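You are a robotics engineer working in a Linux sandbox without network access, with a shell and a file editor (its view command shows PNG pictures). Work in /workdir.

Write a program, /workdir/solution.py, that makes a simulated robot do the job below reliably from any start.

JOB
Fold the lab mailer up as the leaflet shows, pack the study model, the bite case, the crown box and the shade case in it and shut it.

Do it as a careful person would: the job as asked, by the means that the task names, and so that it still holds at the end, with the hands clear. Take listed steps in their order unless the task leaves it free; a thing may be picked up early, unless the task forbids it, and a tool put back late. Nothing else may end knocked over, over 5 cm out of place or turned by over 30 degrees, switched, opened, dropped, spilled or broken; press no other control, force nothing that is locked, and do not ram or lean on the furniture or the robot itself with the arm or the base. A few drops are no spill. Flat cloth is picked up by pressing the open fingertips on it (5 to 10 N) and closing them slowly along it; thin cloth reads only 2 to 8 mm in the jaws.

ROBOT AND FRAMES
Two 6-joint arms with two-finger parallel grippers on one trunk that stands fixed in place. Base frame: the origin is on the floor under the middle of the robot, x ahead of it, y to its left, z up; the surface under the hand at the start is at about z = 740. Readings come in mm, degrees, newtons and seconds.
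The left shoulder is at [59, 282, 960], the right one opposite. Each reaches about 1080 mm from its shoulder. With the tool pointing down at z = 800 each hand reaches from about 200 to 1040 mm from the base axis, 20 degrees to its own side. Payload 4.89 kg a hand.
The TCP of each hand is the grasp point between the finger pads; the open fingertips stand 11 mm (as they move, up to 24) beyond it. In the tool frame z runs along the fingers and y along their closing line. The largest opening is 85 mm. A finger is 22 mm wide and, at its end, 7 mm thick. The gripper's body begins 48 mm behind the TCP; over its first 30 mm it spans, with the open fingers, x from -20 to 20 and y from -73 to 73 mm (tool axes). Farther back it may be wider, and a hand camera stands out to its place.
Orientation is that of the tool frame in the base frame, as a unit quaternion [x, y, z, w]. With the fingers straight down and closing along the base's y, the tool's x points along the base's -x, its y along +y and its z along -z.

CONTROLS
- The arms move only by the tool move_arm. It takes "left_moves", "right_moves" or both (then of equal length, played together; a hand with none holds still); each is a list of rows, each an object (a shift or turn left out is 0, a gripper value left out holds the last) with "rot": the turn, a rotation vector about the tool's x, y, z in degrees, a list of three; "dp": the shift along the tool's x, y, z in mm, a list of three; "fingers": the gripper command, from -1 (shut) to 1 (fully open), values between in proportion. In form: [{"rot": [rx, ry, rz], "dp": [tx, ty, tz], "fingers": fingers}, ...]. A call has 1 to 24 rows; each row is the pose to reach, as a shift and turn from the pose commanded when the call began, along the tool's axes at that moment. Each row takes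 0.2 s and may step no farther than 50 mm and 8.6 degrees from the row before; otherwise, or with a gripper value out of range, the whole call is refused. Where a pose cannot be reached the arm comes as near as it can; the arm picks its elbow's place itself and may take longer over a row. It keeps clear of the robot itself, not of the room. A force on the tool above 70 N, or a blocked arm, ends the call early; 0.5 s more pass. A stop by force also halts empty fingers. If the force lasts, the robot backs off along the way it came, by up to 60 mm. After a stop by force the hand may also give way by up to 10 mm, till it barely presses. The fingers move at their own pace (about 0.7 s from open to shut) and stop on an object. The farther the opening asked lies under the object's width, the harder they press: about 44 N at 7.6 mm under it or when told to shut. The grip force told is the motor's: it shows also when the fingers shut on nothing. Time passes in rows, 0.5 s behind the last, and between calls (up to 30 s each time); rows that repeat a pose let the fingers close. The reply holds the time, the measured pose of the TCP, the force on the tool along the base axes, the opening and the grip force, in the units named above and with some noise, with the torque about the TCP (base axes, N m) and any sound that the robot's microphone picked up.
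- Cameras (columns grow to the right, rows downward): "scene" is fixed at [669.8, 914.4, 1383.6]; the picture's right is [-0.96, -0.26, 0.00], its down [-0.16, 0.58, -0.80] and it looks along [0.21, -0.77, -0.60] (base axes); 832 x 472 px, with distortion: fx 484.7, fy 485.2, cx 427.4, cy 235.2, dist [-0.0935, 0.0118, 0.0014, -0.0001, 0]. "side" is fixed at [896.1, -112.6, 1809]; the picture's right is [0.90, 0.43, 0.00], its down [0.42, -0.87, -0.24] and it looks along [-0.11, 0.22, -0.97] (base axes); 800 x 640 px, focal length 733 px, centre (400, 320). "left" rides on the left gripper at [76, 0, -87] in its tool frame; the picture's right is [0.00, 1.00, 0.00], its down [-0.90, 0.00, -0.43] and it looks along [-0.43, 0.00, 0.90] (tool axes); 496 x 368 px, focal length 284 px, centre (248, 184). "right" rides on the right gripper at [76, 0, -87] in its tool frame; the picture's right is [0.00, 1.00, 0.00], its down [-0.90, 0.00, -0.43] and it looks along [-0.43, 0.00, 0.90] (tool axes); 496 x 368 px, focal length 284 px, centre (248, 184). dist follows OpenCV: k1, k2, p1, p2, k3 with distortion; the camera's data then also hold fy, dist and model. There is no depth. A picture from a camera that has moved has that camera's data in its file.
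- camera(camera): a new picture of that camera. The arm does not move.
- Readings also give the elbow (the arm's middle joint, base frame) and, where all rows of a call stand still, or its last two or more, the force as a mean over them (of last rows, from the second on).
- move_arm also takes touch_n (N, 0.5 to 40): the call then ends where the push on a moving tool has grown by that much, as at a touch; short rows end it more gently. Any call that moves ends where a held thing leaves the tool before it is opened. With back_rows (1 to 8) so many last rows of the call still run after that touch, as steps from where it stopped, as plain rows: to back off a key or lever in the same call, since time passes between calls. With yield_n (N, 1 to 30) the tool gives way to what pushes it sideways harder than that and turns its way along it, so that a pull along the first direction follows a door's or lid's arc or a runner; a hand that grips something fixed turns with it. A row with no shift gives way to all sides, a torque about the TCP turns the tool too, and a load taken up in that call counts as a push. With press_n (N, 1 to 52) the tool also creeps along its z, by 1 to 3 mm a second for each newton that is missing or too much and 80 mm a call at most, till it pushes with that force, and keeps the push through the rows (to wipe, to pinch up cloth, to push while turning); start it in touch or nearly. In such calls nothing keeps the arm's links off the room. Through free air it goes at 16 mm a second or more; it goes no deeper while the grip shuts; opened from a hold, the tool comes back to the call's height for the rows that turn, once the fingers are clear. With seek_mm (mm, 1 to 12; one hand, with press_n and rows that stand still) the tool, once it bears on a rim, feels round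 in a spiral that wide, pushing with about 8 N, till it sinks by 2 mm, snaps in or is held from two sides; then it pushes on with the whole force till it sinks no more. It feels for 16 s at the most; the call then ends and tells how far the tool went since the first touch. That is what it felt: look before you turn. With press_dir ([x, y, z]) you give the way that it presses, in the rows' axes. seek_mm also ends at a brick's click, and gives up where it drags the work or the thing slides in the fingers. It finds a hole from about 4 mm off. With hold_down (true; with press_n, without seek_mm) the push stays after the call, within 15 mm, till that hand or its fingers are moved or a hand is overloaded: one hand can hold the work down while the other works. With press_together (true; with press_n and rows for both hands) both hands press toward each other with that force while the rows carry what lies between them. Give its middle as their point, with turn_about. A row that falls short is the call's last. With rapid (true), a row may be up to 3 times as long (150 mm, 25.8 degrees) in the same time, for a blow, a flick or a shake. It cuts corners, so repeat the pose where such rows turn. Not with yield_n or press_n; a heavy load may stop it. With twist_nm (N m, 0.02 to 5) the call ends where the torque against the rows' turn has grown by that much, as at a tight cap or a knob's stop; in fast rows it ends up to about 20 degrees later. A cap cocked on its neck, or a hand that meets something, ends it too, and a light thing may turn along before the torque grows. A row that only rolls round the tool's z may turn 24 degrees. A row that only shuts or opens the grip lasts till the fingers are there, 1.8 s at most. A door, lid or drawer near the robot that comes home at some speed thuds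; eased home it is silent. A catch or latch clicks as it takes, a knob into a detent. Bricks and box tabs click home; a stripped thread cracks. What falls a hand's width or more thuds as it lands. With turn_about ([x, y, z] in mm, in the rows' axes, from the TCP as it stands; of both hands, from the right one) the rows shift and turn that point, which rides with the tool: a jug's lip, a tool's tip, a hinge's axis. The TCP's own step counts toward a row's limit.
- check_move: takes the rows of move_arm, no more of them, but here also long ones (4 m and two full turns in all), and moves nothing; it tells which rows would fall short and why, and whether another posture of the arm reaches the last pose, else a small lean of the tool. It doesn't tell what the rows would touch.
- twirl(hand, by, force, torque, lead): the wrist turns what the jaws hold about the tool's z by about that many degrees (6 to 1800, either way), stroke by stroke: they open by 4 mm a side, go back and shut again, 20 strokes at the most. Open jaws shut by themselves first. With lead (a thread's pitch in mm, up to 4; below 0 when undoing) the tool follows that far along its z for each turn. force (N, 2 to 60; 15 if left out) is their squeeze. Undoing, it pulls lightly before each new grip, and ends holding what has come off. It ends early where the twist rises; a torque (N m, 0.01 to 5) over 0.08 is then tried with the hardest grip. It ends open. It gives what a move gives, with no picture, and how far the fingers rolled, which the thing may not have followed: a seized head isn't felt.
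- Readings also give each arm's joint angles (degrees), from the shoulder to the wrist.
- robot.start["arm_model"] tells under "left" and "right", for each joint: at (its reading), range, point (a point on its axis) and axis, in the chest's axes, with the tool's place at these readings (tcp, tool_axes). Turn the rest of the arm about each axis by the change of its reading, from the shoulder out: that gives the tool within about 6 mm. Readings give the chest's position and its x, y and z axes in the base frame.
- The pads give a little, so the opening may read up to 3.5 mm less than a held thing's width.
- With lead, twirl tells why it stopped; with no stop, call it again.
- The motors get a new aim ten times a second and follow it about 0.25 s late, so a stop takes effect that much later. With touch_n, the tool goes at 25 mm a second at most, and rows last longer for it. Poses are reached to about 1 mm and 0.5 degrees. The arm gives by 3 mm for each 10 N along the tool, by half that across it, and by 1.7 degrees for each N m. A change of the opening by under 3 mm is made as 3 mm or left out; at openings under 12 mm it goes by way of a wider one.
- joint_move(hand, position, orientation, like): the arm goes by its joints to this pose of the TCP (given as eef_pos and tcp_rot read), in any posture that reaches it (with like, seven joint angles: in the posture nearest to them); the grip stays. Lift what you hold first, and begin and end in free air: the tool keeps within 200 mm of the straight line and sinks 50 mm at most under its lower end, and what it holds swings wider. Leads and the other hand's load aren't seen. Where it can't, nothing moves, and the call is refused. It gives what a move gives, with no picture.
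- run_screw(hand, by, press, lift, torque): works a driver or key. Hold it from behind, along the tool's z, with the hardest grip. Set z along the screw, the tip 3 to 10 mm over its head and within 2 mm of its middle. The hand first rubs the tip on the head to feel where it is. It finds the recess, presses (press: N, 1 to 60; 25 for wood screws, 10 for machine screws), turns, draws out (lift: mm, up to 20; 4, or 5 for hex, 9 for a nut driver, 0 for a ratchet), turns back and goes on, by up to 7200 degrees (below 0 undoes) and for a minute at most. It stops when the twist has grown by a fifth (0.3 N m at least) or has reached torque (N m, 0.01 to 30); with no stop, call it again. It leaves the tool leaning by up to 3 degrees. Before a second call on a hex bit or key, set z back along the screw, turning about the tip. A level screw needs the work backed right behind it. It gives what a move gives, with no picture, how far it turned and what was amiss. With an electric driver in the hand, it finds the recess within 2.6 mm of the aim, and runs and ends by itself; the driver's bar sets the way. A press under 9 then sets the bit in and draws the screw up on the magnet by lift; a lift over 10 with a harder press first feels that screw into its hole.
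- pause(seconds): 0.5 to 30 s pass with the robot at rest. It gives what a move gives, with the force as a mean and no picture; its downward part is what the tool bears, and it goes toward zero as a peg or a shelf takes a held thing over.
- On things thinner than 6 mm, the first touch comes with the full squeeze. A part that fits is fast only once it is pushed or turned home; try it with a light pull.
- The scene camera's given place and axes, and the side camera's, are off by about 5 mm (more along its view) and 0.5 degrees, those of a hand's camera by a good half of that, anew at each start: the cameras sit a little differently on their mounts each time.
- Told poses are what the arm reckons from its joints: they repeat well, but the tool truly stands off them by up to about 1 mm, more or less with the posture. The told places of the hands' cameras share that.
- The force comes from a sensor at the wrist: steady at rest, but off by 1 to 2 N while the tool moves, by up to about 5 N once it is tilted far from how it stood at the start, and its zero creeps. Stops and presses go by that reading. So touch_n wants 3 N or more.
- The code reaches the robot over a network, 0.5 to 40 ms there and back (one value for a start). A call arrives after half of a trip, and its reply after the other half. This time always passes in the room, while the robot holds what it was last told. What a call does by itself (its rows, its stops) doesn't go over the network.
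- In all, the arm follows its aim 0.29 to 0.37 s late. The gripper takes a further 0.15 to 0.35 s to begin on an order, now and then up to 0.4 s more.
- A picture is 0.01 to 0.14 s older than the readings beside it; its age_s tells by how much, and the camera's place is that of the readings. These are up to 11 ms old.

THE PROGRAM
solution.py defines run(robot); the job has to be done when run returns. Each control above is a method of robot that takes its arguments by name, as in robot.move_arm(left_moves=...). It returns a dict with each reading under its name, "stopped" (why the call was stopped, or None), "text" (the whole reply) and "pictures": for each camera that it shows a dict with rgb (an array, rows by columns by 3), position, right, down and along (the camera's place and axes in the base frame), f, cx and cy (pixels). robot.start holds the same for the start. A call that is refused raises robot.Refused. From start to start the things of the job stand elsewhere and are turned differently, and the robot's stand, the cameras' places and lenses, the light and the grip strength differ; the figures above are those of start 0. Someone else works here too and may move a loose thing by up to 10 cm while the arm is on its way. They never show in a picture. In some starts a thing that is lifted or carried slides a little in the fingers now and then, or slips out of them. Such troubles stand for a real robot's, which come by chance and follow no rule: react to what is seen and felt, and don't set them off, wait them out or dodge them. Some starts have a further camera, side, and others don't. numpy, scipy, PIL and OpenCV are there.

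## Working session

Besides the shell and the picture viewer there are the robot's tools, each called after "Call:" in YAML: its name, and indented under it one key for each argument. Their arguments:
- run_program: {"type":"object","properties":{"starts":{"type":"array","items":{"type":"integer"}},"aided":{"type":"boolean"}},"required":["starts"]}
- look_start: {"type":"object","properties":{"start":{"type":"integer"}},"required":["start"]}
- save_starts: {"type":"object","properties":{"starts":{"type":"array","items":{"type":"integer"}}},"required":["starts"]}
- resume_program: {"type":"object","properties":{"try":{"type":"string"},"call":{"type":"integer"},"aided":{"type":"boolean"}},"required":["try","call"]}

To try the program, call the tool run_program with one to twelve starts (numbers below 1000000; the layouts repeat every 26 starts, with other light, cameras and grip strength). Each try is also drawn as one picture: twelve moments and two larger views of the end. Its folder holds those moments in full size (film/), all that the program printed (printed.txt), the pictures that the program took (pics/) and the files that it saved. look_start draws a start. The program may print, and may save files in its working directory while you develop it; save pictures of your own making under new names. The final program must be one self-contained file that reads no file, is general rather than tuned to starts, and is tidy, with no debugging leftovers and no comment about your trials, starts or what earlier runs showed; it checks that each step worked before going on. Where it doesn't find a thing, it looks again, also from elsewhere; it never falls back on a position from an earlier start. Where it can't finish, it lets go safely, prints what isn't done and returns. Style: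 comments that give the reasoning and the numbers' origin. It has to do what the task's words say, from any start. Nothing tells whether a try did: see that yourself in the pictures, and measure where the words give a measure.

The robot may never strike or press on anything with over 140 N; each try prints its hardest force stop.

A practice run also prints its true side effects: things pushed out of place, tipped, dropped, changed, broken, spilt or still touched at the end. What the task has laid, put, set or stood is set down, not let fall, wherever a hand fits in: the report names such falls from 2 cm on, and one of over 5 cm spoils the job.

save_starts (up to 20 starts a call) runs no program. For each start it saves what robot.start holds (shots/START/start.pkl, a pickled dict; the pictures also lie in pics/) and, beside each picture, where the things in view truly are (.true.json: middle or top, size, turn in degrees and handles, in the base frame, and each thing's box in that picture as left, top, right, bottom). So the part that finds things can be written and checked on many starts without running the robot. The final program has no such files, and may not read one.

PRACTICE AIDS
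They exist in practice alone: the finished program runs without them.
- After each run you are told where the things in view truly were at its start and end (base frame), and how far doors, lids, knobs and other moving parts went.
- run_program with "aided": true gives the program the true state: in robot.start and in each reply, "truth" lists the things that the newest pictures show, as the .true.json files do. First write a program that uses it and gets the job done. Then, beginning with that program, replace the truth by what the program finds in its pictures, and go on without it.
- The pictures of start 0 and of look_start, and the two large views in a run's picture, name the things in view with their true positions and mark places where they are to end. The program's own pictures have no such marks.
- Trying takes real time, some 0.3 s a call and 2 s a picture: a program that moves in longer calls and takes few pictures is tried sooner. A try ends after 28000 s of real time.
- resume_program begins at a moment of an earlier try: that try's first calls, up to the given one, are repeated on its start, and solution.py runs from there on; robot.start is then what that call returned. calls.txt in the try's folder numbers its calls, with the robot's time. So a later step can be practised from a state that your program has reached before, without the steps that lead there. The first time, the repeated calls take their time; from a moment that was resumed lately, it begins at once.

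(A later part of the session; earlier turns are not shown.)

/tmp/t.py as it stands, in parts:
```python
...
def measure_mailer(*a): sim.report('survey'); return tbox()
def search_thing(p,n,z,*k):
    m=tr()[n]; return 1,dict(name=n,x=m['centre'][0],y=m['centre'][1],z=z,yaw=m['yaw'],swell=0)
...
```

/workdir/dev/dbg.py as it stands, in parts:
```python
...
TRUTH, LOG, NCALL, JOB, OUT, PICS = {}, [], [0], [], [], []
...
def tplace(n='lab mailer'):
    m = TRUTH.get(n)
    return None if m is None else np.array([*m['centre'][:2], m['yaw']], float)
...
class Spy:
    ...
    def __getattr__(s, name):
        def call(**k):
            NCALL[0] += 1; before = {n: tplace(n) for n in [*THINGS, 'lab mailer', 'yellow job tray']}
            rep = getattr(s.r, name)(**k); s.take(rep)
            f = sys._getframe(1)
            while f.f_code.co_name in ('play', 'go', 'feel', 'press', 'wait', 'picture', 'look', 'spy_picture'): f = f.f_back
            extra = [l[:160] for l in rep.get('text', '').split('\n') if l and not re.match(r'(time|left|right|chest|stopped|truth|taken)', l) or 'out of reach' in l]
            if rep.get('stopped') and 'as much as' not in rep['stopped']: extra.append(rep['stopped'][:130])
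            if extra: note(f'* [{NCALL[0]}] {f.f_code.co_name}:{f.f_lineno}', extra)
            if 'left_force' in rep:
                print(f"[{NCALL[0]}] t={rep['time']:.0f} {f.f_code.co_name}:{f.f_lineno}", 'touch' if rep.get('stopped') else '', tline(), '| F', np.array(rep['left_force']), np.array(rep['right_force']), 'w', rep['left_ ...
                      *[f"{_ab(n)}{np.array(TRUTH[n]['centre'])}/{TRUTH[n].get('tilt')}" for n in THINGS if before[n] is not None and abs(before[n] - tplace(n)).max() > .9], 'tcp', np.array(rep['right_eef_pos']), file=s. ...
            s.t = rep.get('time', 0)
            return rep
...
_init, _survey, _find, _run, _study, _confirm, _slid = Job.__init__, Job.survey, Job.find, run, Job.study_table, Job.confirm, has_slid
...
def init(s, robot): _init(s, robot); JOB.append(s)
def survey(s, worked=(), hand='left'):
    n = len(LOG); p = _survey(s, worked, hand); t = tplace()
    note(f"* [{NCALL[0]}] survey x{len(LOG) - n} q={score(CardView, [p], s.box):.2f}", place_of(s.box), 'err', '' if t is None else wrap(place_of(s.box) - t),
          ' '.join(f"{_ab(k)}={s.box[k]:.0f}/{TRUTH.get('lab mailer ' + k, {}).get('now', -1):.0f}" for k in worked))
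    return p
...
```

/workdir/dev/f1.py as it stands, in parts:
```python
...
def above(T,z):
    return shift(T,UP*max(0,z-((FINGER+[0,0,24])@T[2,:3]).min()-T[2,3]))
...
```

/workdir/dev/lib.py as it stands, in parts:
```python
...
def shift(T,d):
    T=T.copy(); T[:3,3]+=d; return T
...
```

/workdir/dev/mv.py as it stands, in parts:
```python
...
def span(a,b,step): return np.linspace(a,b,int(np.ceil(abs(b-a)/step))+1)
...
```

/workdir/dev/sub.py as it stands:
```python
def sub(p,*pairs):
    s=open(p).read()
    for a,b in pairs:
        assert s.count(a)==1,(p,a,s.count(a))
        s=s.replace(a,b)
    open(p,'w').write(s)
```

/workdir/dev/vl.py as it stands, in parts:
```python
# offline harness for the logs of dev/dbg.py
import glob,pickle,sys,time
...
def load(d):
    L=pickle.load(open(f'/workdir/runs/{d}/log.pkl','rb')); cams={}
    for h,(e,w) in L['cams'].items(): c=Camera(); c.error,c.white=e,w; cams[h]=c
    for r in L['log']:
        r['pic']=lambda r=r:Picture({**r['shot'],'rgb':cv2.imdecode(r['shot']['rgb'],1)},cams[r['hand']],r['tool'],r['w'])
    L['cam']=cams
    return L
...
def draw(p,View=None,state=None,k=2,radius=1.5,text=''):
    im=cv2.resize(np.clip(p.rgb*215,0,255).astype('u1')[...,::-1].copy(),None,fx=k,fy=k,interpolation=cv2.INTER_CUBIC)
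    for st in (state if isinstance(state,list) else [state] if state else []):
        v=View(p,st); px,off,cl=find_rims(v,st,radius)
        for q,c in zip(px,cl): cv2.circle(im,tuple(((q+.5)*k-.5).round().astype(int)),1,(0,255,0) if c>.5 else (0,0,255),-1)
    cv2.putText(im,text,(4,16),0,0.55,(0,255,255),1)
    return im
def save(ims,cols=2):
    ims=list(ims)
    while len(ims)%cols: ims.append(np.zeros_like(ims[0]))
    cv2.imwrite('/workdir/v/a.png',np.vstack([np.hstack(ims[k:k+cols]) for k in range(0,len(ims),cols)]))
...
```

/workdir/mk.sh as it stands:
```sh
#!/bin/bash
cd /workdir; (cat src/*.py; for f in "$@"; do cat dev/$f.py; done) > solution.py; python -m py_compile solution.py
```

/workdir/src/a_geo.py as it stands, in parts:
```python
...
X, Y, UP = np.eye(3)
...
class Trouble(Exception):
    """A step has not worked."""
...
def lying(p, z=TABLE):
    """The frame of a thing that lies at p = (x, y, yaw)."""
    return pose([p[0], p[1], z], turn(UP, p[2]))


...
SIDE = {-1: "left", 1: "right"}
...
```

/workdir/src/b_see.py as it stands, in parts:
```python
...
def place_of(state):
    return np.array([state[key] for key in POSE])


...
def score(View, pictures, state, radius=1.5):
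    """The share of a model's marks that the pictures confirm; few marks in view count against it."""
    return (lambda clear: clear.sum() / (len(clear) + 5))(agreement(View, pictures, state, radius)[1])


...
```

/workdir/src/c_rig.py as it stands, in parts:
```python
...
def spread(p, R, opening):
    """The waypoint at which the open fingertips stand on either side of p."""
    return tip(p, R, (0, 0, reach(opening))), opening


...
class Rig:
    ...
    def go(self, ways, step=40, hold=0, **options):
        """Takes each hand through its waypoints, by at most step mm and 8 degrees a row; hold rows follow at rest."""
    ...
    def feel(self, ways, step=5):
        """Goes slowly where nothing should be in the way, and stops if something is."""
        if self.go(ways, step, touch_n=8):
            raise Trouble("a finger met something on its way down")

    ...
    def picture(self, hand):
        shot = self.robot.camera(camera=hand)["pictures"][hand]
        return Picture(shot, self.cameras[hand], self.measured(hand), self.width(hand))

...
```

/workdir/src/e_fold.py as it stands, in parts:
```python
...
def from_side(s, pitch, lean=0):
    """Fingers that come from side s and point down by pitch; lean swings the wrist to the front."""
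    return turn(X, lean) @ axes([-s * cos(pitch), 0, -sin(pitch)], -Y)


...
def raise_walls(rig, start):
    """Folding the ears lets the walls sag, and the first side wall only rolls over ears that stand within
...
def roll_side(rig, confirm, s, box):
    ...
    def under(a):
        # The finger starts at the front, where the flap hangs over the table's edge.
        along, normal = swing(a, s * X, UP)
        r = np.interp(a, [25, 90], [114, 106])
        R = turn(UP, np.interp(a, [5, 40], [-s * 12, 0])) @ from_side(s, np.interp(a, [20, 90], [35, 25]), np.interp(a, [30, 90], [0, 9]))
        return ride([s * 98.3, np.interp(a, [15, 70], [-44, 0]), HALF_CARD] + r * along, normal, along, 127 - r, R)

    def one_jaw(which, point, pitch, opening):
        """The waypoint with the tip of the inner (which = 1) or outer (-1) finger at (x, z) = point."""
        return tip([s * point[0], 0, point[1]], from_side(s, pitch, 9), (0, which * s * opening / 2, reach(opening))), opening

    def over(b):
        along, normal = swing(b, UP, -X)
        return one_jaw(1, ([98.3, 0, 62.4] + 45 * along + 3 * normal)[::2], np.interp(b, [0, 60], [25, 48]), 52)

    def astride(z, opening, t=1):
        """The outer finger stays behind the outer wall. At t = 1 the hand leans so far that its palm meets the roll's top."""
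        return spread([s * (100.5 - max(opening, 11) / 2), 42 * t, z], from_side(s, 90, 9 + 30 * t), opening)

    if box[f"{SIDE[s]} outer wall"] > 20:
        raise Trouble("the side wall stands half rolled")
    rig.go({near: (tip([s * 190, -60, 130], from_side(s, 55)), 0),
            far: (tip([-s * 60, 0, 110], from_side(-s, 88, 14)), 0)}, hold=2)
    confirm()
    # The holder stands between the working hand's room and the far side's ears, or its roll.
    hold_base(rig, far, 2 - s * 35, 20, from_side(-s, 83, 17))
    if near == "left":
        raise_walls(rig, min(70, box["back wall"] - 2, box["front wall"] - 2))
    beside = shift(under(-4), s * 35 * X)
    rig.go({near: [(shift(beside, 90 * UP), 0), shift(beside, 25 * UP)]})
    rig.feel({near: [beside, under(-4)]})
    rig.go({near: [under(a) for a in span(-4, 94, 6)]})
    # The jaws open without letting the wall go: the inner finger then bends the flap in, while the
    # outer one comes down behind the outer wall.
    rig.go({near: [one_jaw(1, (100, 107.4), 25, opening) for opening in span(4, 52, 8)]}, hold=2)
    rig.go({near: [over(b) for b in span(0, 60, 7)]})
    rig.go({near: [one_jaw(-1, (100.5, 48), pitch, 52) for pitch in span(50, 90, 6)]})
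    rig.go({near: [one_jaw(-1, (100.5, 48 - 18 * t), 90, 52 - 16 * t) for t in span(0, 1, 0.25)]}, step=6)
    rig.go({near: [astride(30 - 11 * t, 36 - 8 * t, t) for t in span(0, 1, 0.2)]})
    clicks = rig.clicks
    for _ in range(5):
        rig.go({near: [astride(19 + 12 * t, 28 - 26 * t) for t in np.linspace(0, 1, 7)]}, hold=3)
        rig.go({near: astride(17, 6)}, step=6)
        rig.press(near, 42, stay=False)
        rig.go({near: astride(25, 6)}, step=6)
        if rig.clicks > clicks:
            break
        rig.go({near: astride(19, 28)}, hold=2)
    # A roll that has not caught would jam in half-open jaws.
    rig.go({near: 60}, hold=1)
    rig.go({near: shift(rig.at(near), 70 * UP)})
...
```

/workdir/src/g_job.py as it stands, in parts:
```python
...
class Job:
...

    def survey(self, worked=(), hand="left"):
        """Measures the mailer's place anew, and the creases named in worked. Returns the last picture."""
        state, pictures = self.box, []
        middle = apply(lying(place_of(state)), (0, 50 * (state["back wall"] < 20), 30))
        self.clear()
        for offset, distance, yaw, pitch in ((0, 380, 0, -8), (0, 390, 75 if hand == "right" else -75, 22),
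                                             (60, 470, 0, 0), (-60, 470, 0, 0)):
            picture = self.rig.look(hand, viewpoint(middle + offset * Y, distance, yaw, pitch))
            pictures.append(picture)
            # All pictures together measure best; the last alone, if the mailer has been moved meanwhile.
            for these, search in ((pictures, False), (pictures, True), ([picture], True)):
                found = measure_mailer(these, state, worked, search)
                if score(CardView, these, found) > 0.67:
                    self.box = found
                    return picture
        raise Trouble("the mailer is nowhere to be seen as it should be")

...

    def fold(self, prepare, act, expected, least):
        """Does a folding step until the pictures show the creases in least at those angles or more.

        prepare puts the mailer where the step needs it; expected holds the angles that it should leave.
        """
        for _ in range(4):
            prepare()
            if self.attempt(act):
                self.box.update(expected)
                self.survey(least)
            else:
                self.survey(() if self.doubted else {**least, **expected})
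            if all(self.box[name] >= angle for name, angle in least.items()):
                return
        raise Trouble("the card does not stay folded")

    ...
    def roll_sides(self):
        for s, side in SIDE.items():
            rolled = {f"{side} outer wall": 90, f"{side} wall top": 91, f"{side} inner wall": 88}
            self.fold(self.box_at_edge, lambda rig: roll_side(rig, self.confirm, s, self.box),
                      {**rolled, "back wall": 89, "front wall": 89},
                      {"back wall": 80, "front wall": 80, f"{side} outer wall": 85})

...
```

View /workdir/runs/043_start109/film.png

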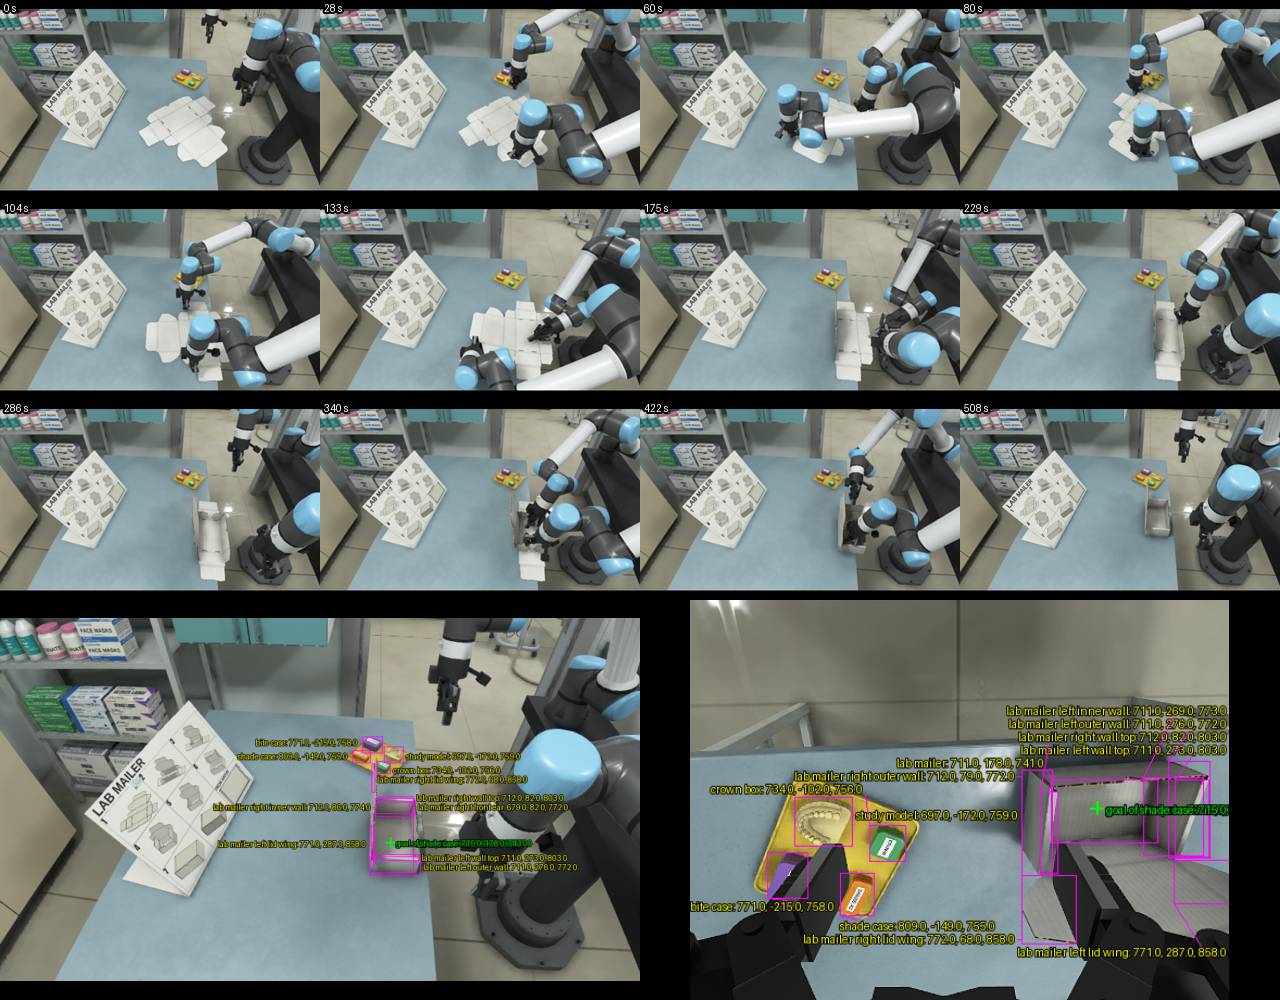

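```bash
cd /workdir && grep -E '^\[(19[0-9]|20[0-3])\]|^\* \[199' runs/043_start109/trace.txt | cut -c1-330; for d in runs/042_start10{2,3,4} runs/043_start1{10,11,12,13,14,17}; do echo $d; grep -E '^\[' $d/trace.txt | grep roll_side | awk '{print}' | tail -9 | sed -E 's/\[[0-9. -]+\] [A-Z].*\| F/| F/' | cut -c1-120; done
```

```text
[190] t=412 hold_base:910   | F [-6.7 -0.1 31.7] [-3.6  2.   0.9] w 0.0 0.0 32.1 tcp [575.9  57.8 891.3]
[191] t=415 roll_side:1042   | F [-7.4 -0.3 36.5] [-5.6  2.7  1.6] w 0.0 0.0 32.1 tcp [586.2  -3.  744.9]
[192] t=418 roll_side:1043   | F [-6.9 -0.6 36.6] [-5.   2.1  1.4] w 0.0 0.0 32.2 tcp [587.1  32.1 719.7]
[193] t=422 roll_side:1044   | F [-7.1 -0.6 36.3] [-6.3  2.2  2.8] w 0.0 0.0 32.2 tcp [636.3 144.3 857.5]
[194] t=425 roll_side:1047   | F [-7.3 -0.3 36.2] [-5.9  2.3  3.6] w 0.0 52.3 0.2 tcp [639.7 129.9 833. ]
[195] t=427 roll_side:1048   | F [-7.5 -0.7 36.8] [-4.1  0.6  2.8] w 0.0 52.3 0.7 tcp [638.5 165.5 826.9]
[196] t=430 roll_side:1049   | F [-7.  -0.8 36.8] [0.3 2.2 1. ] w 0.0 52.3 0.8 tcp [635.9 185.5 809.6]
[197] t=432 roll_side:1050   | F [-7.1 -0.3 36. ] [-1.   2.3  1. ] w 0.0 36.5 1.1 tcp [634.7 178.1 793.3]
[198] t=434 roll_side:1051   | F [-7.5  0.1 36.1] [-4.   4.1  2.2] w 0.0 27.1 4.4 tcp [664.8 174.3 779.8]
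* [199] roll_side:1054 ['stops so far: 1, the hardest at 70 N', 'stopped in row 6 (left hand): the force on the tool passed its limit at 70 N (the readings are from after the stop); the commanded']
[199] t=436 roll_side:1054 touch  | F [-2.9  0.8  5.3] [-1.5 -2.4  1.7] w 0.0 9.6 10.6 tcp [665.3 166.2 783.5]
[200] t=437 let_go:1491   | F [0.1 0.5 0.2] [-1.5 -0.3  3.5] w 0.0 9.1 11.1 tcp [665.1 168.1 783.5]
[201] t=438 let_go:1491   | F [-0.1  0.2  0.5] [-1.8  0.   3.3] w 0.0 9.1 12.0 tcp [665.1 168.1 783.5]
[202] t=442 let_go:1489   | F [-0.3 -0.3  0.3] [-1.1  1.9 -0.9] w 0.0 58.8 0.1 tcp [665.1 167.7 784.1]
[203] t=443 let_go:1491   | F [-0.2 -0.1  0.5] [-0.3  1.9 -1.8] w 0.0 58.8 0.1 tcp [645.5 169.1 805.7]
runs/042_start102
[171] t=376 roll_side:1041  | F [-6.9 -0.2 34.4] [ 0.1 -0.1  1.1] w 0.0 52.0 0.9 tcp [632.9 186.5 808.8]
[172] t=379 roll_side:1042  | F [-6.9  0.2 34.4] [1.1 0.6 2.4] w 0.0 36.0 0.3 tcp [632.5 178.9 793.6]
[173] t=381 roll_side:1043  | F [-6.8  0.  34.6] [-0.7 -1.   1.5] w 0.0 29.6 2.0 tcp [663.3 174.3 777.5]
[174] t=384 roll_side:1046  | F [-6.6 -0.9 36. ] [  3.6   3.4 -12.5] w 0.0 9.2 20.2 tcp [663.5 166.2 783.2]
[175] t=386 roll_side:1047  | F [-5.  -0.8 33.7] [ 0.9 -1.7  7.4] w 0.0 9.2 11.0 tcp [663.  165.9 781.7]
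[176] t=387 roll_side:1048  | F [-3.9 -0.4 34.6] [-2.3 -6.7 32.7] w 0.0 9.5 11.4 tcp [663.2 165.8 773.2]
[177] t=388 roll_side:1049  | F [-4.9 -0.8 35.2] [ 0.4 -1.2 12.7] w 0.0 9.5 10.8 tcp [663.  165.7 773.1]
[178] t=391 roll_side:1054  | F [-5.2 -0.8 36.2] [ 0.4 -2.1  0.3] w 0.0 60.0 0.0 tcp [663.2 165.9 773.5]
[179] t=392 roll_side:1055  | F [-5.  -0.7 36.2] [ 2.2 -1.1  0. ] w 0.0 60.0 0.0 tcp [663.4 164.8 833.8]
runs/042_start103
[189] t=410 roll_side:1041  | F [-5.2  1.2 35.6] [-0.1 -0.8  3.1] w 0.0 51.5 0.0 tcp [584.8 184.9 809.2]
[190] t=412 roll_side:1042  | F [-5.2  0.8 35.9] [0.9 0.5 2.8] w 0.0 36.7 1.2 tcp [584.  177.  793.4]
[191] t=414 roll_side:1043  | F [-5.2  1.1 36.2] [-3.4 -3.1  3.9] w 0.0 28.1 2.2 tcp [613.8 173.  779.2]
[192] t=417 roll_side:1046  | F [-5.1  0.3 36.6] [ -0.3   4.6 -12.5] w 0.0 9.4 25.1 tcp [614.1 165.  782.9]
[193] t=418 roll_side:1047  | F [-3.8  0.2 35.2] [-2.4 -2.1 12.9] w 0.0 9.4 25.5 tcp [614.1 164.9 782.5]
[194] t=421 roll_side:1048  | F [-2.9  0.6 34.1] [-5.8 -4.  28.1] w 0.0 9.8 11.5 tcp [613.7 165.3 774.1]
[195] t=422 roll_side:1049  | F [-3.6  0.1 34.9] [-7.3  2.4  9.5] w 0.0 9.8 10.8 tcp [613.9 165.2 774.2]
[196] t=424 roll_side:1054  | F [-4.1  0.6 35.6] [ 1.2 -1.9  3.6] w 0.0 60.5 0.1 tcp [613.9 165.2 774.1]
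[197] t=425 roll_side:1055  | F [-4.   0.7 35.2] [-0.2 -2.8  1.3] w 0.0 60.5 0.2 tcp [616.8 162.8 839.2]
runs/042_start104
[185] t=394 roll_side:1042 touch | F [-6.6  0.  35.6] [0.2 0.5 2.7] w 0.0 34.4 0.1 tcp [587.  177.6 794.6]
[186] t=396 roll_side:1042  | F [-6.2 -0.6 35.9] [0.5 1.1 1.9] w 0.0 36.8 1.5 tcp [586.1 178.8 793.2]
[187] t=398 roll_side:1043  | F [-4.1  0.8 35.2] [-6.6 -5.9  9. ] w 0.0 27.9 2.9 tcp [614.6 174.1 781.5]
[188] t=400 roll_side:1046  | F [-3.4  0.5 36.7] [ -2.1  -0.2 -11.7] w 0.0 9.7 11.3 tcp [617.  165.8 785.9]
[189] t=402 roll_side:1047  | F [-2.4  0.2 34.6] [-4.9 -5.4 10.2] w 0.0 9.7 11.6 tcp [617.1 165.7 784.5]
[190] t=403 roll_side:1048  | F [-1.   0.6 33.7] [ -3.8 -10.   29.1] w 0.0 10.1 11.4 tcp [618.  166.  773.9]
[191] t=404 roll_side:1049  | F [-2.1  0.6 34.4] [ 3.2 -4.4 12. ] w 0.0 10.1 11.4 tcp [617.9 166.  773.8]
[192] t=407 roll_side:1054  | F [-2.5  0.3 35.4] [ 1.7 -1.2  3.9] w 0.0 60.5 0.0 tcp [618.3 165.7 774.2]
[193] t=408 roll_side:1055  | F [-1.8  0.5 34.1] [-0.3 -1.2  1.5] w 0.0 60.5 0.0 tcp [615.5 165.8 835.1]
runs/043_start110
[187] t=420 roll_side:1050 touch  | F [-6.7 -1.3 35.1] [-0.4  0.9  3.1] w 0.0 36.9 0.4 tcp [635.4 179.  793.6]
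[188] t=421 roll_side:1050   | F [-6.9 -1.2 35.1] [-0.8  0.7  2.7] w 0.0 36.3 0.4 tcp [636.2 179.4 793.3]
[189] t=423 roll_side:1051   | F [-5.6 -0.7 34.3] [-4.7 -0.2  7. ] w 0.0 27.9 2.5 tcp [665.4 174.9 780.6]
[190] t=426 roll_side:1054   | F [-3.6 -1.  37.1] [ -1.    2.6 -11.7] w 0.0 9.6 18.1 tcp [667.1 166.9 785. ]
[191] t=427 roll_side:1055   | F [-0.9 -1.2 33.8] [-3.4 -1.6  7.7] w 0.0 9.6 18.4 tcp [667.2 166.7 783.6]
[192] t=429 roll_side:1056   | F [-0.6 -0.4 35.2] [-4.1 -4.8 30.4] w 0.0 9.6 20.5 tcp [667.8 167.1 777.1]
[193] t=430 roll_side:1057   | F [-1.6 -0.9 35.9] [ 2.6  0.3 15.4] w 0.0 9.6 19.2 tcp [668.3 166.7 776.1]
[194] t=433 roll_side:1062   | F [-1.8 -1.  36.5] [-0.1 -0.1  0.7] w 0.0 60.3 0.1 tcp [668.4 166.9 776.4]
[195] t=434 roll_side:1063   | F [-1.7 -0.8 36.1] [0.7 0.2 1. ] w 0.0 60.3 0.1 tcp [666.7 165.3 833.1]
runs/043_start111
[188] t=415 roll_side:1050 touch  | F [-5.7 -0.4 36.3] [-1.4  0.6 -0.7] w 0.0 34.8 2.7 tcp [586.8 178.2 794.8]
[189] t=417 roll_side:1050   | F [-5.5 -0.5 36.2] [-1.1  2.2  1.7] w 0.0 36.5 1.3 tcp [586.  178.  792.9]
[190] t=419 roll_side:1051   | F [-3.9  0.2 35.7] [-5.5 -1.5  7.5] w 0.0 27.2 2.2 tcp [614.9 173.8 781.9]
[191] t=422 roll_side:1054   | F [-4.2 -0.5 35.8] [-2.6  4.6 -7.8] w 0.0 9.2 17.6 tcp [615.4 165.6 785. ]
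[192] t=423 roll_side:1055   | F [-3.  -0.3 34.6] [-5.  -0.9 15.4] w 0.0 9.5 17.9 tcp [615.4 165.7 784.8]
[193] t=424 roll_side:1056   | F [-2.5  0.3 34.4] [-5.  -3.9 29.7] w 0.0 9.5 19.0 tcp [616.4 165.7 775.9]
[194] t=426 roll_side:1057   | F [-3.1 -0.3 35. ] [ 0.9  1.6 14. ] w 0.0 9.5 18.9 tcp [616.8 165.6 775.7]
[195] t=428 roll_side:1062   | F [-3.7 -0.3 35.6] [-1.   1.5  0. ] w 0.0 59.5 0.0 tcp [616.5 165.7 775.6]
[196] t=430 roll_side:1063   | F [-3.1  0.  35.5] [-0.3  0.9  0. ] w 0.0 59.5 0.1 tcp [617.9 165.  837.7]
runs/043_start112
[172] t=370 roll_side:1049   | F [-6.1 -0.1 35.7] [-0.5 -0.7  1.5] w 0.0 52.3 0.0 tcp [586.1 185.4 810.5]
[173] t=372 roll_side:1050   | F [-6.   0.5 36. ] [-0.4  0.4  3.6] w 0.0 34.7 0.8 tcp [586.2 178.1 795.4]
[174] t=375 roll_side:1051   | F [-5.7  0.8 35.7] [-2.3 -4.4  5.5] w 0.0 28.1 3.3 tcp [615.9 173.3 780.3]
[175] t=378 roll_side:1054   | F [-6.1  0.6 36.5] [  1.7   2.8 -11.4] w 0.0 9.4 23.5 tcp [615.6 164.9 783.7]
[176] t=379 roll_side:1055   | F [-4.7  0.7 35.2] [-3.4 -3.8 10.4] w 0.0 9.8 10.3 tcp [615.5 164.9 783.3]
[177] t=380 roll_side:1056   | F [-4.2  1.  34.6] [-1.6 -6.  31.1] w 0.0 9.8 10.9 tcp [616.3 165.  773.7]
[178] t=382 roll_side:1057   | F [-4.5  0.3 35.2] [-0.6 -1.5 12.1] w 0.0 9.8 10.4 tcp [616.3 164.9 773.7]
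[179] t=384 roll_side:1062   | F [-4.9  0.3 35.3] [ 0.  -2.4  1.5] w 0.0 60.1 0.0 tcp [616.5 164.9 773.8]
[180] t=385 roll_side:1063   | F [-5.   0.5 35.3] [ 1.4 -2.1  1.1] w 0.0 60.1 0.1 tcp [616.9 164.5 836.2]
runs/043_start113
[173] t=370 roll_side:1049   | F [-6.1 -0.8 36.1] [-0.3 -0.8  1.1] w 0.0 52.5 0.3 tcp [585.7 186.  809.8]
[174] t=372 roll_side:1050   | F [-5.7 -0.5 36.3] [1.4 0.4 3.1] w 0.0 36.0 0.8 tcp [585.2 178.1 794. ]
[175] t=374 roll_side:1051   | F [-5.3 -0.5 35.7] [-4.8 -0.4  5.7] w 0.0 27.2 1.8 tcp [613.6 173.5 781.2]
[176] t=377 roll_side:1054   | F [-5.7 -1.1 36.8] [ -1.1   4.9 -13. ] w 0.0 9.2 35.0 tcp [614.  165.6 784.2]
[177] t=378 roll_side:1055   | F [-4.7 -0.8 35.4] [-3.7  0.1 10.7] w 0.0 9.5 13.5 tcp [613.9 165.6 782.9]
[178] t=379 roll_side:1056   | F [-3.3 -0.5 34.9] [-4.4 -4.1 32.9] w 0.0 9.5 13.1 tcp [614.3 165.7 772.9]
[179] t=380 roll_side:1057   | F [-3.9 -0.7 35.4] [-5.8  0.8 11.6] w 0.0 9.5 13.6 tcp [614.3 165.6 772.9]
[180] t=383 roll_side:1062   | F [-4.6 -0.6 36.1] [-0.9 -1.2  0.4] w 0.0 60.5 0.0 tcp [614.3 165.7 773.2]
[181] t=384 roll_side:1063   | F [-4.9 -0.6 35.7] [-1.3  0.1 -1.5] w 0.0 60.5 0.0 tcp [617.2 164.  836.2]
runs/043_start114
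[169] t=367 roll_side:1043   | F [-7.4  1.2 35.5] [ 3.4 -1.2  1. ] w 0.0 0.0 27.9 tcp [540.3  32.  719.9]
[170] t=372 roll_side:1044   | F [-7.6  1.2 35.1] [ 3.7 -0.9  0.6] w 0.0 0.0 28.3 tcp [588.2 145.  857.8]
[171] t=375 roll_side:1047   | F [-7.   1.4 35. ] [ 4.2 -0.9  1.8] w 0.0 52.4 0.4 tcp [591.8 131.  832.8]
[172] t=378 roll_side:1048   | F [-7.1  1.6 35.5] [ 3.4 -0.8  2.7] w 0.0 52.9 0.9 tcp [590.2 166.4 826.1]
[173] t=380 roll_side:1049   | F [-7.   2.3 35.2] [ 0.5 -1.5  2.7] w 0.0 52.4 0.0 tcp [586.6 186.4 809.6]
[174] t=382 roll_side:1050 touch  | F [-6.2  1.6 34.8] [ 1.5 -0.1  2.5] w 0.0 36.0 0.3 tcp [586.4 178.8 793.5]
[175] t=383 roll_side:1050   | F [-6.9  1.5 35.6] [0.3 0.3 2.5] w 0.0 34.9 0.5 tcp [585.9 178.3 793. ]
[176] t=385 roll_side:1051   | F [-6.4  2.3 34.3] [ 1.2 -5.1  7.6] w 0.0 27.2 3.5 tcp [615.9 174.4 780.7]
[177] t=387 roll_side:1054 touch  | F [-2.5  2.3  3.7] [ 1.8 -8.   5.5] w 0.0 9.5 22.5 tcp [616.  167.1 784.3]
runs/043_start117
[189] t=412 roll_side:1049   | F [-5.4  0.2 34.4] [-0.3  0.2  1.9] w 0.0 52.0 0.4 tcp [634.6 185.4 810. ]
[190] t=415 roll_side:1050   | F [-5.3  0.7 34.5] [-0.8  1.8  1.9] w 0.0 36.0 0.8 tcp [633.5 178.2 793.4]
[191] t=417 roll_side:1051   | F [-5.5 -0.1 34.7] [-0.7  2.8  1.9] w 0.0 28.4 1.2 tcp [664.5 172.9 779.3]
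[192] t=420 roll_side:1054   | F [-5.3  0.4 36.2] [  0.7   4.7 -13.5] w 0.0 9.2 18.2 tcp [664.6 165.4 783.8]
[193] t=421 roll_side:1055   | F [-3.6  0.  34.1] [-2.   0.1  7.7] w 0.0 9.6 18.3 tcp [664.7 165.3 782.3]
[194] t=423 roll_side:1056   | F [-2.3  0.2 33. ] [-3.7 -2.2 28.8] w 0.0 9.6 22.6 tcp [665.2 165.3 774.6]
[195] t=424 roll_side:1057   | F [-3.   0.  33.9] [ 0.5  0.5 13.2] w 0.0 9.6 22.5 tcp [665.5 165.2 774.5]
[196] t=427 roll_side:1062   | F [-4.  -0.1 34.8] [-0.4  1.1 -0.5] w 0.0 60.4 0.1 tcp [665.8 164.9 774.5]
[197] t=428 roll_side:1063   | F [-3.6  0.1 34.4] [-0.8  1.2 -0.5] w 0.0 60.4 0.0 tcp [665.2 163.5 834.4]
```

```bash
cd /workdir && for d in runs/043_start1{10,12,13,15}; do echo $d; grep -E '^\*.*(find|confirm pick)' $d/trace.txt | cut -c1-110; done; for d in runs/043_start1*; do echo $d $(grep -E '^\*.*heard' $d/trace.txt | sed -E 's/.*\[([0-9]+)\] ([a-z_]+:[0-9]+).*(heard[^]]*).*/\1 \2 \3/' | tr '\n' ' '); done
```

```text
runs/043_start110
* [219] find x2 study model [ 780.  -163.   192.8] 746.0 box [337.7  70. ] err 
* [223] confirm pick q=0.89
* [244] find x1 study model [731.2 208.9  89.2] 744.0 box [-34.2  20.5] err 
* [249] find x2 bite case [ 695.7 -182.4   12.7] 746.0 box [357.1 -14.5] err 
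* [253] confirm pick q=0.87
* [274] find x1 bite case [738.7 135.9  89.7] 744.0 box [38.6 28.2] err 
* [279] find x2 shade case [ 713.2 -256.5   12.6] 746.0 box [431.1   3.6] err 
* [283] confirm pick q=0.00
* [293] find x2 shade case [ 742.9 -214.4   13. ] 746.0 box [389.   32.7] err 
* [297] confirm pick q=0.83
* [318] find x1 shade case [683.3 205.6  90.7] 744.0 box [-30.8 -27.7] err 
* [323] find x2 crown box [ 800.3 -240.3   12.3] 746.0 box [414.7  90.3] err 
* [327] confirm pick q=0.88
* [348] find x1 crown box [692.  136.2  -1.2] 744.0 box [ 38.6 -19. ] err 
runs/043_start112
* [204] find x2 study model [ 663.7 -219.2  -28.6] 746.0 box [392.9   1.8] err 
* [208] confirm pick q=0.38
* [220] find x3 study model [ 663.6 -219.1  -28.7] 746.0 box [393.3   2.5] err 
* [223] confirm pick q=0.92
* [244] find x1 study model [684.3 209.1 270.3] 744.0 box [-35.1  21.2] err 
* [249] find x2 bite case [ 739.4 -260.5  -29.3] 746.0 box [434.3  78.4] err 
* [253] confirm pick q=0.88
* [274] find x1 bite case [687.5 136.   88.2] 744.0 box [38.4 24.9] err 
* [279] find x2 shade case [ 775.4 -193.3  -29.2] 746.0 box [367.4 113.9] err 
* [283] confirm pick q=0.83
* [304] find x1 shade case [634.  206.5  90.6] 744.0 box [-32.3 -29.2] err 
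* [309] find x2 crown box [ 699.8 -147.9  -29.6] 746.0 box [321.7  38.4] err 
* [313] confirm pick q=0.88
* [334] find x1 crown box [641.5 135.   -3.5] 744.0 box [ 39.3 -21.6] err 
runs/043_start113
* [205] find x2 study model [ 788.3 -155.7  289.4] 746.0 box [329.7 126.2] err 
* [209] confirm pick q=0.70
* [230] find x1 study model [682.6 207.6 269.3] 744.0 box [-33.3  20.5] err 
* [235] find x2 bite case [ 817.  -237.2  108.7] 746.0 box [411.3 155.7] err 
* [239] confirm pick q=0.00
* [249] find x2 bite case [ 818.3 -160.8  107.4] 746.0 box [335.2 157. ] err 
* [253] confirm pick q=0.92
* [274] find x1 bite case [686.5 137.   88.7] 744.0 box [37.7 24.2] err 
* [279] find x2 shade case [ 888.7 -211.3  108.8] 746.0 box [385.5 227.2] err 
* [283] confirm pick q=0.85
* [304] find x1 shade case [634.6 205.1  90. ] 744.0 box [-30.3 -27.8] err 
* [309] find x2 crown box [ 862.5 -126.9   18.2] 746.0 box [300.9 201.3] err 
* [313] confirm pick q=0.92
* [334] find x1 crown box [641.  136.9  -1.7] 744.0 box [ 37.8 -21.5] err 
runs/043_start115
* [219] find x2 study model [ 735.3 -138.8  -29. ] 746.0 box [313.7  70.7] err 
* [223] confirm pick q=0.37
* [233] find x2 study model [ 735.6 -138.4  -29.3] 746.0 box [313.1  71.3] err 
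* [236] confirm pick q=0.92
* [257] find x1 study model [686.2 210.  269.1] 744.0 box [-35.5  21. ] err 
* [262] find x2 bite case [ 810.3 -181.   -29.7] 746.0 box [355.7 144.7] err 
* [266] confirm pick q=0.92
* [287] find x1 bite case [692.1 137.9  89.7] 744.0 box [36.6 26.6] err 
* [292] find x2 shade case [ 847.3 -114.4  -29.6] 746.0 box [289.2 181.5] err 
* [296] confirm pick q=0.84
* [317] find x1 shade case [639.4 204.5  90.9] 744.0 box [-30.2 -26.1] err 
* [322] find x2 crown box [772.1 -68.1 -29.8] 746.0 box [242.3 106.7] err 
* [326] confirm pick q=0.90
* [347] find x1 crown box [645.4 135.7  -1.9] 744.0 box [ 38.6 -20.2] err 
runs/043_start109 175 roll_side:1055 heard: click, click'
runs/043_start110 166 roll_side:1056 heard: click, click' 192 roll_side:1056 heard: click, click'
runs/043_start111 167 roll_side:1056 heard: click, click' 193 roll_side:1056 heard: click, click'
runs/043_start112 152 roll_side:1056 heard: click, click' 177 roll_side:1056 heard: click, click'
runs/043_start113 153 roll_side:1056 heard: click, click' 178 roll_side:1056 heard: click, click'
runs/043_start114 153 roll_side:1056 heard: click, click' 356 shut_lid:1152 heard: click, click', 'stops so far: 1, the hardest at 70 N'
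runs/043_start115 166 roll_side:1055 heard: click, click' 192 roll_side:1056 heard: click, click'
runs/043_start116 167 roll_side:1056 heard: click, click' 193 roll_side:1056 heard: click, click'
runs/043_start117 169 roll_side:1056 heard: click, click' 194 roll_side:1056 heard: click, click'
runs/043_start118 153 roll_side:1056 heard: click, click' 179 roll_side:1056 heard: click, click'
runs/043_start119 167 roll_side:1056 heard: click, click' 192 roll_side:1056 heard: click, click'
runs/043_start120 152 roll_side:1056 heard: click, click' 177 roll_side:1056 heard: click, click'
```

```bash
cd /workdir && cat > dev/r1.py <<'E'

def restore(robot, path, n):
    d = pickle.load(open(f'/workdir/runs/{path}/log.pkl', 'rb'))
    job = Job(Spy(robot)); job.edge, job.tray = d['edge'], d['tray']
    for h, (e, w) in d['cams'].items(): job.rig.cameras[h].error[:] = e; job.rig.cameras[h].white = w
    job.box = [l for l in d['log'] if l['n'] <= n][-1]['box']
    job.rig.frame = lying(place_of(job.box))
    return job
E
cat > dev/r2.py <<'E'

def run(robot):
    job = restore(robot, '043_start109', 198); rig = job.rig; s = 1
    def astride(z, opening, t=1):
        return spread([s * (100.5 - max(opening, 11) / 2), 42 * t, z], from_side(s, 90, 9 + 30 * t), opening)
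    rig.aim['right'] = rig.frame @ astride(19, 28)[0]; rig.opening['right'] = 28
    try:
        rig.go({'right': [astride(19 + 12 * t, 28 - 26 * t) for t in np.linspace(0, 1, 7)]}, hold=3)
    except Trouble as t: print(t)
    print(rig.reading['text'][:900])
E
./mk.sh dbg r1 r2; sed -n '198,200p' runs/043_start109/calls.txt | cut -c1-300
```

```text
198 433.8 s move_arm
199 435.5 s move_arm
200 437.3 s move_arm
```

Call:
resume_program:
  try: "043_start109"
  call: 198

```text
start 109: the program ran to its end; ended at 439 s after 3 calls; force stops 0; side effects: lab mailer is still touched; lab mailer right side is still touched; lab mailer right inner is still touched; picture: runs/044_start109/film.png
truly, at the start (base frame, mm): lab mailer middle [797.0, 173.0, 741.0], turned 40.0 degrees; study model middle [697.0, -172.0, 759.0], turned -29.0 degrees; lab mailer inside top [795.0, 176.0, 743.0], turned 40.0 degrees; bite case middle [771.0, -215.0, 758.0], turned -29.0 degrees; crown box middle [734.0, -102.0, 756.0], turned -29.0 degrees; shade case middle [809.0, -149.0, 755.0], turned -29.0 degrees; lab mailer left lid wing middle [602.0, 234.0, 741.0], turned to 0.0 degrees (shut 90.0, open 0.0); yellow job tray middle [750.0, -164.0, 745.0], turned -29.0 degrees; lab mailer left back ear middle [651.0, 161.0, 741.0], turned to 0.0 degrees (shut 90.0, open 0.0); lab mailer lid middle [686.0, 305.0, 741.0], turned to -0.0 degrees (shut 90.0, open 0.0); lab mailer tuck flap middle [633.0, 367.0, 741.0], turned to -0.0 degrees (shut 90.0, open 0.0); lab mailer back wall middle [741.0, 240.0, 741.0], turned to -0.0 degrees (shut 90.0, open 0.0); lab mailer left outer wall middle [699.0, 90.0, 741.0], turned to -0.0 degrees (shut 90.0, open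 0.0); lab mailer left wall top middle [673.0, 68.0, 741.0], turned to 0.0 degrees (shut 90.0, open 0.0); lab mailer left inner wall middle [648.0, 46.0, 741.0], turned to 0.0 degrees (shut 90.0, open 0.0); lab mailer right lid wing middle [769.0, 376.0, 741.0], turned to 0.0 degrees (shut 90.0, open 0.0)
truly, at the end (base frame, mm): lab mailer middle [642.0, 261.0, 741.0], turned -92.0 degrees; study model middle [697.0, -172.0, 759.0], turned -29.0 degrees; lab mailer inside top [646.0, 261.0, 743.0], turned -92.0 degrees; bite case middle [771.0, -215.0, 758.0], turned -29.0 degrees; crown box middle [734.0, -102.0, 756.0], turned -29.0 degrees; shade case middle [809.0, -149.0, 755.0], turned -29.0 degrees; lab mailer right back ear middle [672.0, 165.0, 772.0], turned to 89.5 degrees (shut 90.0, open 0.0); lab mailer right inner wall middle [640.0, 169.0, 774.0], turned to 101.8 degrees (shut 90.0, open 0.0); lab mailer right outer wall middle [640.0, 163.0, 772.0], turned to 89.7 degrees (shut 90.0, open 0.0); lab mailer right wall top middle [640.0, 166.0, 803.0], turned to 78.6 degrees (shut 90.0, open 0.0); lab mailer back wall middle [700.0, 260.0, 772.0], turned to 87.7 degrees (shut 90.0, open 0.0); lab mailer left inner wall middle [645.0, 353.0, 773.0], turned to 92.0 degrees (shut 90.0, open 0.0); lab mailer right front ear middle [607.0, 167.0, 772.0], turned to 89.5 degrees (shut 90.0, open 0.0); lab mailer left back ear middle [678.0, 355.0, 772.0], turned to 89.5 degrees (shut 90.0, open 0.0); lab mailer left outer wall middle [645.0, 360.0, 772.0], turned to 89.5 degrees (shut 90.0, open 0.0); lab mailer left wall top middle [645.0, 356.0, 803.0], turned to 87.3 degrees (shut 90.0, open 0.0)
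truly, parts that move: lab mailer left lid wing turns from 90 (shut) to 0 (open) degrees: 0 at the start, 0 to 0 on the way, 0 at the end; lab mailer left back ear turns from 90 (shut) to 0 (open) degrees: 0 at the start, -14.4 to 161.7 on the way, 89.5 at the end; lab mailer lid turns from 90 (shut) to 0 (open) degrees: -0 at the start, -6 to 5.1 on the way, 1.1 at the end; lab mailer tuck flap turns from 90 (shut) to 0 (open) degrees: -0 at the start, -0 to 1.2 on the way, 1.1 at the end; lab mailer back wall turns from 90 (shut) to 0 (open) degrees: -0 at the start, -0.2 to 141.8 on the way, 87.7 at the end; lab mailer left outer wall turns from 90 (shut) to 0 (open) degrees: -0 at the start, -0.2 to 91.1 on the way, 89.5 at the end; lab mailer left wall top turns from 90 (shut) to 0 (open) degrees: 0 at the start, 0 to 92.8 on the way, 87.3 at the end; lab mailer left inner wall turns from 90 (shut) to 0 (open) degrees: 0 at the start, 0 to 110.6 on the way, 92 at the end
time: 438.6
left_eef_pos: [655.4, 294.9, 767.5]
left_tcp_rot: [0.024, 0.987, -0.062, 0.149]
left_force: [-7.6, -0.9, 37.0]
left_mean force: [-7.24, -1.1, 36.71]
left_still pressing with: 35
left_moment: [-0.06, 0.27, -0.03]
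left_grip_width: 0.0
left_grasp_force: 30.2
left_joint angles: [-4.4, 33.7, 0.0, 118.1, 168.2, 81.3, -5.9]
left_elbow: [296.1, 431.0, 1314.0]
right_eef_pos: [665.2, 165.7, 787.2]
right_tcp_rot: [0.013, 0.943, -0.002, 0.331]
right_force: [-0.7, 6.9, -6.1]
right_mean force: [-1.07, 6.86, -6.37]
right_moment: [-0.26, 0.39, -0.3]
right_grip_width: 9.6
right_grasp_force: 30.4
right_joint angles: [42.0, 57.2, 0.0, 75.5, 163.0, 115.3, 36.5]
right_elbow: [321.1, -175.7, 1190.0]
right joints allow a turn about the tool's z of: [140.0, -210.0]
chest position: [-0.7, -0.1, 959.9]
chest axes: [[1.0, 0.0, 0.0008], [0.0, 1.0, 0.0002], [-0.0008, -0.0002, 1.0]]
```

```bash
cd /workdir && cat dev/vl.py && python - <<'E'
import sys; sys.path.insert(0,'dev')
from sub import sub
sub('src/e_fold.py',
('''    if box[f"{SIDE[s]} outer wall"] > 20:
        raise Trouble("the side wall stands half rolled")
''',''),
('''    if near == "left":
        raise_walls(rig, min(70, box["back wall"] - 2, box["front wall"] - 2))
    beside = shift(under(-4), s * 35 * X)
    rig.go({near: [(shift(beside, 90 * UP), 0), shift(beside, 25 * UP)]})
    rig.feel({near: [beside, under(-4)]})
    rig.go({near: [under(a) for a in span(-4, 94, 6)]})
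    # The jaws open without letting the wall go: the inner finger then bends the flap in, while the
    # outer one comes down behind the outer wall.
    rig.go({near: [one_jaw(1, (100, 107.4), 25, opening) for opening in span(4, 52, 8)]}, hold=2)
    rig.go({near: [over(b) for b in span(0, 60, 7)]})
    rig.go({near: [one_jaw(-1, (100.5, 48), pitch, 52) for pitch in span(50, 90, 6)]})
''','''    if box[f"{near} inner wall"] > 45:
        # A wall that is curled already, but has not caught, is gathered from above.
        rig.go({near: [one_jaw(-1, (118, z), 90, 80) for z in (130, 90)]})
        rig.feel({near: one_jaw(-1, (118, 48), 90, 80)})
    else:
        if near == "left" and box["left outer wall"] < 20:
            raise_walls(rig, min(70, box["back wall"] - 2, box["front wall"] - 2))
        beside = shift(under(-4), s * 35 * X)
        rig.go({near: [(shift(beside, 90 * UP), 0), shift(beside, 25 * UP)]})
        rig.feel({near: [beside, under(-4)]})
        rig.go({near: [under(a) for a in span(-4, 94, 6)]})
        # The jaws open without letting the wall go: the inner finger then bends the flap in, while
        # the outer one comes down behind the outer wall.
        rig.go({near: [one_jaw(1, (100, 107.4), 25, opening) for opening in span(4, 52, 8)]}, hold=2)
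        rig.go({near: [over(b) for b in span(0, 60, 7)]})
        rig.go({near: [one_jaw(-1, (100.5, 48), pitch, 52) for pitch in span(50, 90, 6)]})
'''),
('''        rig.go({near: [astride(19 + 12 * t, 28 - 26 * t) for t in np.linspace(0, 1, 7)]}, hold=3)
''','''        # The palm makes room for the rising roll, but stands still before the jaws grip it: a pull
        # on the wall would lever the base up against the holder.
        rig.go({near: [astride(min(19 + 14 * t, 26), 28 - 26 * t) for t in np.linspace(0, 1, 7)]}, hold=3)
'''))
sub('src/g_job.py',
('''    def survey(self, worked=(), hand="left"):
        """Measures the mailer's place anew, and the creases named in worked. Returns the last picture."""
        state, pictures = self.box, []
''','''    def survey(self, worked=(), hand="left", perhaps=None):
        """Measures the mailer's place anew, and the creases named in worked.

        perhaps holds angles that a broken-off step may or may not have left.
        """
        state, pictures = self.box, []
        guesses = [state, {**state, **perhaps}] if perhaps else [state]
'''),
('''                found = measure_mailer(these, state, worked, search)
                if score(CardView, these, found) > 0.67:
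                    self.box = found
                    return picture
''','''                found = max((measure_mailer(these, guess, worked, search) for guess in guesses),
                            key=lambda measured: score(CardView, these, measured))
                if score(CardView, these, found) > 0.67:
                    self.box = found
                    return
'''),
('''    def fold(self, prepare, act, expected, least):
''','''    def fold(self, prepare, act, expected, least, clicks=0):
'''),
('''        prepare puts the mailer where the step needs it; expected holds the angles that it should leave.
        """
''','''        prepare puts the mailer where the step needs it; expected holds the angles that the step
        should leave, clicks how many catches must have been heard.
        """
        clicks += self.rig.clicks
'''),
('''            else:
                self.survey(() if self.doubted else {**least, **expected})
            if all(self.box[name] >= angle for name, angle in least.items()):
''','''            elif self.doubted:
                self.survey()
            else:
                self.survey({**least, **expected}, perhaps=expected)
            if self.rig.clicks >= clicks and all(self.box[name] >= angle for name, angle in least.items()):
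'''),
('''f"{side} outer wall": 85})''','''f"{side} outer wall": 85}, clicks=1)'''))
sub('dev/dbg.py',
("def survey(s, worked=(), hand='left'):\n    n = len(LOG); p = _survey(s, worked, hand); t = tplace()","def survey(s, worked=(), hand='left', perhaps=None):\n    n = len(LOG); _survey(s, worked, hand, perhaps); p = PICS[-1]; t = tplace()"),
("(time|left|right|chest|stopped|truth|taken)","(time|left|right|chest|stop|truth|taken)"))
E
```

```text
# offline harness for the logs of dev/dbg.py
import glob,pickle,sys,time
for f in sorted(glob.glob('/workdir/src/*.py')): exec(compile(open(f).read(),f,'exec'))
np.set_printoptions(precision=1,suppress=True,linewidth=200)
def load(d):
    L=pickle.load(open(f'/workdir/runs/{d}/log.pkl','rb')); cams={}
    for h,(e,w) in L['cams'].items(): c=Camera(); c.error,c.white=e,w; cams[h]=c
    for r in L['log']:
        r['pic']=lambda r=r:Picture({**r['shot'],'rgb':cv2.imdecode(r['shot']['rgb'],1)},cams[r['hand']],r['tool'],r['w'])
    L['cam']=cams
    return L
def tbox(r):
    t=r['truth']; m=t['lab mailer']
    return dict(FLAT,x=m['centre'][0],y=m['centre'][1],yaw=m['yaw'],**{n:t['lab mailer '+n]['now'] for n in PANELS if 'lab mailer '+n in t})
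def tthing(r,n):
    m=r['truth'][n]; return dict(name=n,x=m['centre'][0],y=m['centre'][1],z=m['centre'][2]-THINGS[n].size[2]/2,yaw=m['yaw'],swell=0,box=r['box'])
def draw(p,View=None,state=None,k=2,radius=1.5,text=''):
    im=cv2.resize(np.clip(p.rgb*215,0,255).astype('u1')[...,::-1].copy(),None,fx=k,fy=k,interpolation=cv2.INTER_CUBIC)
    for st in (state if isinstance(state,list) else [state] if state else []):
        v=View(p,st); px,off,cl=find_rims(v,st,radius)
        for q,c in zip(px,cl): cv2.circle(im,tuple(((q+.5)*k-.5).round().astype(int)),1,(0,255,0) if c>.5 else (0,0,255),-1)
    cv2.putText(im,text,(4,16),0,0.55,(0,255,255),1)
    return im
def save(ims,cols=2):
    ims=list(ims)
    while len(ims)%cols: ims.append(np.zeros_like(ims[0]))
    cv2.imwrite('/workdir/v/a.png',np.vstack([np.hstack(ims[k:k+cols]) for k in range(0,len(ims),cols)]))
def models():
    for d,i,tag,shot,tool,w,cam,t,box in pickle.load(open('/tmp/sm.pkl','rb')):
        c=Camera(); c.error,c.white=cam
        yield f'{d}:{i}{tag[0]}',Picture({**shot,'rgb':cv2.imdecode(shot['rgb'],1)},c,tool,w),t,box
```

```bash
cd /workdir && cat > /tmp/a.py <<'E'
exec(open('/workdir/dev/vl.py').read())
ims=[]
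side='right'
rolled = {f"{side} outer wall": 90, f"{side} wall top": 91, f"{side} inner wall": 88,"back wall": 89, "front wall": 89}
worked={"back wall": 80, "front wall": 80, f"{side} outer wall": 85,**rolled}
for d,n in (('043_start109',207),('043_start114',185)):
    L=load(d); r=[r for r in L['log'] if r['n']==n][0]; p=r['pic']()
    for g in (r['box'],{**r['box'],**rolled}):
        s=measure_mailer([p],g,worked,False); print(d,score(CardView,[p],s),[round(s[k]) for k in worked])
    ims.append(draw(p,CardView,s,k=1.3))
for d,n in (('043_start109',230),('043_start112',208)):
    L=load(d); i=[i for i,r in enumerate(L['log']) if r['n']==n][0]; r=L['log'][i]
    q,s=search_thing([L['log'][i-1]['pic']()],'study model',746,L['edge'],r['box'])
    print(q); ims.append(draw(r['pic'](),ThingView,s,k=1.3,radius=4))
save(ims)
E
python /tmp/a.py
```

```text
043_start109 0.72823375 [89, 87, 96, 2, 0]
043_start109 0.824943 [89, 87, 90, 88, 18]
043_start114 0.63784564 [89, 87, 96, 0, 2]
043_start114 0.7600683 [89, 87, 91, 86, 18]
0.9230769
0.9230769
```

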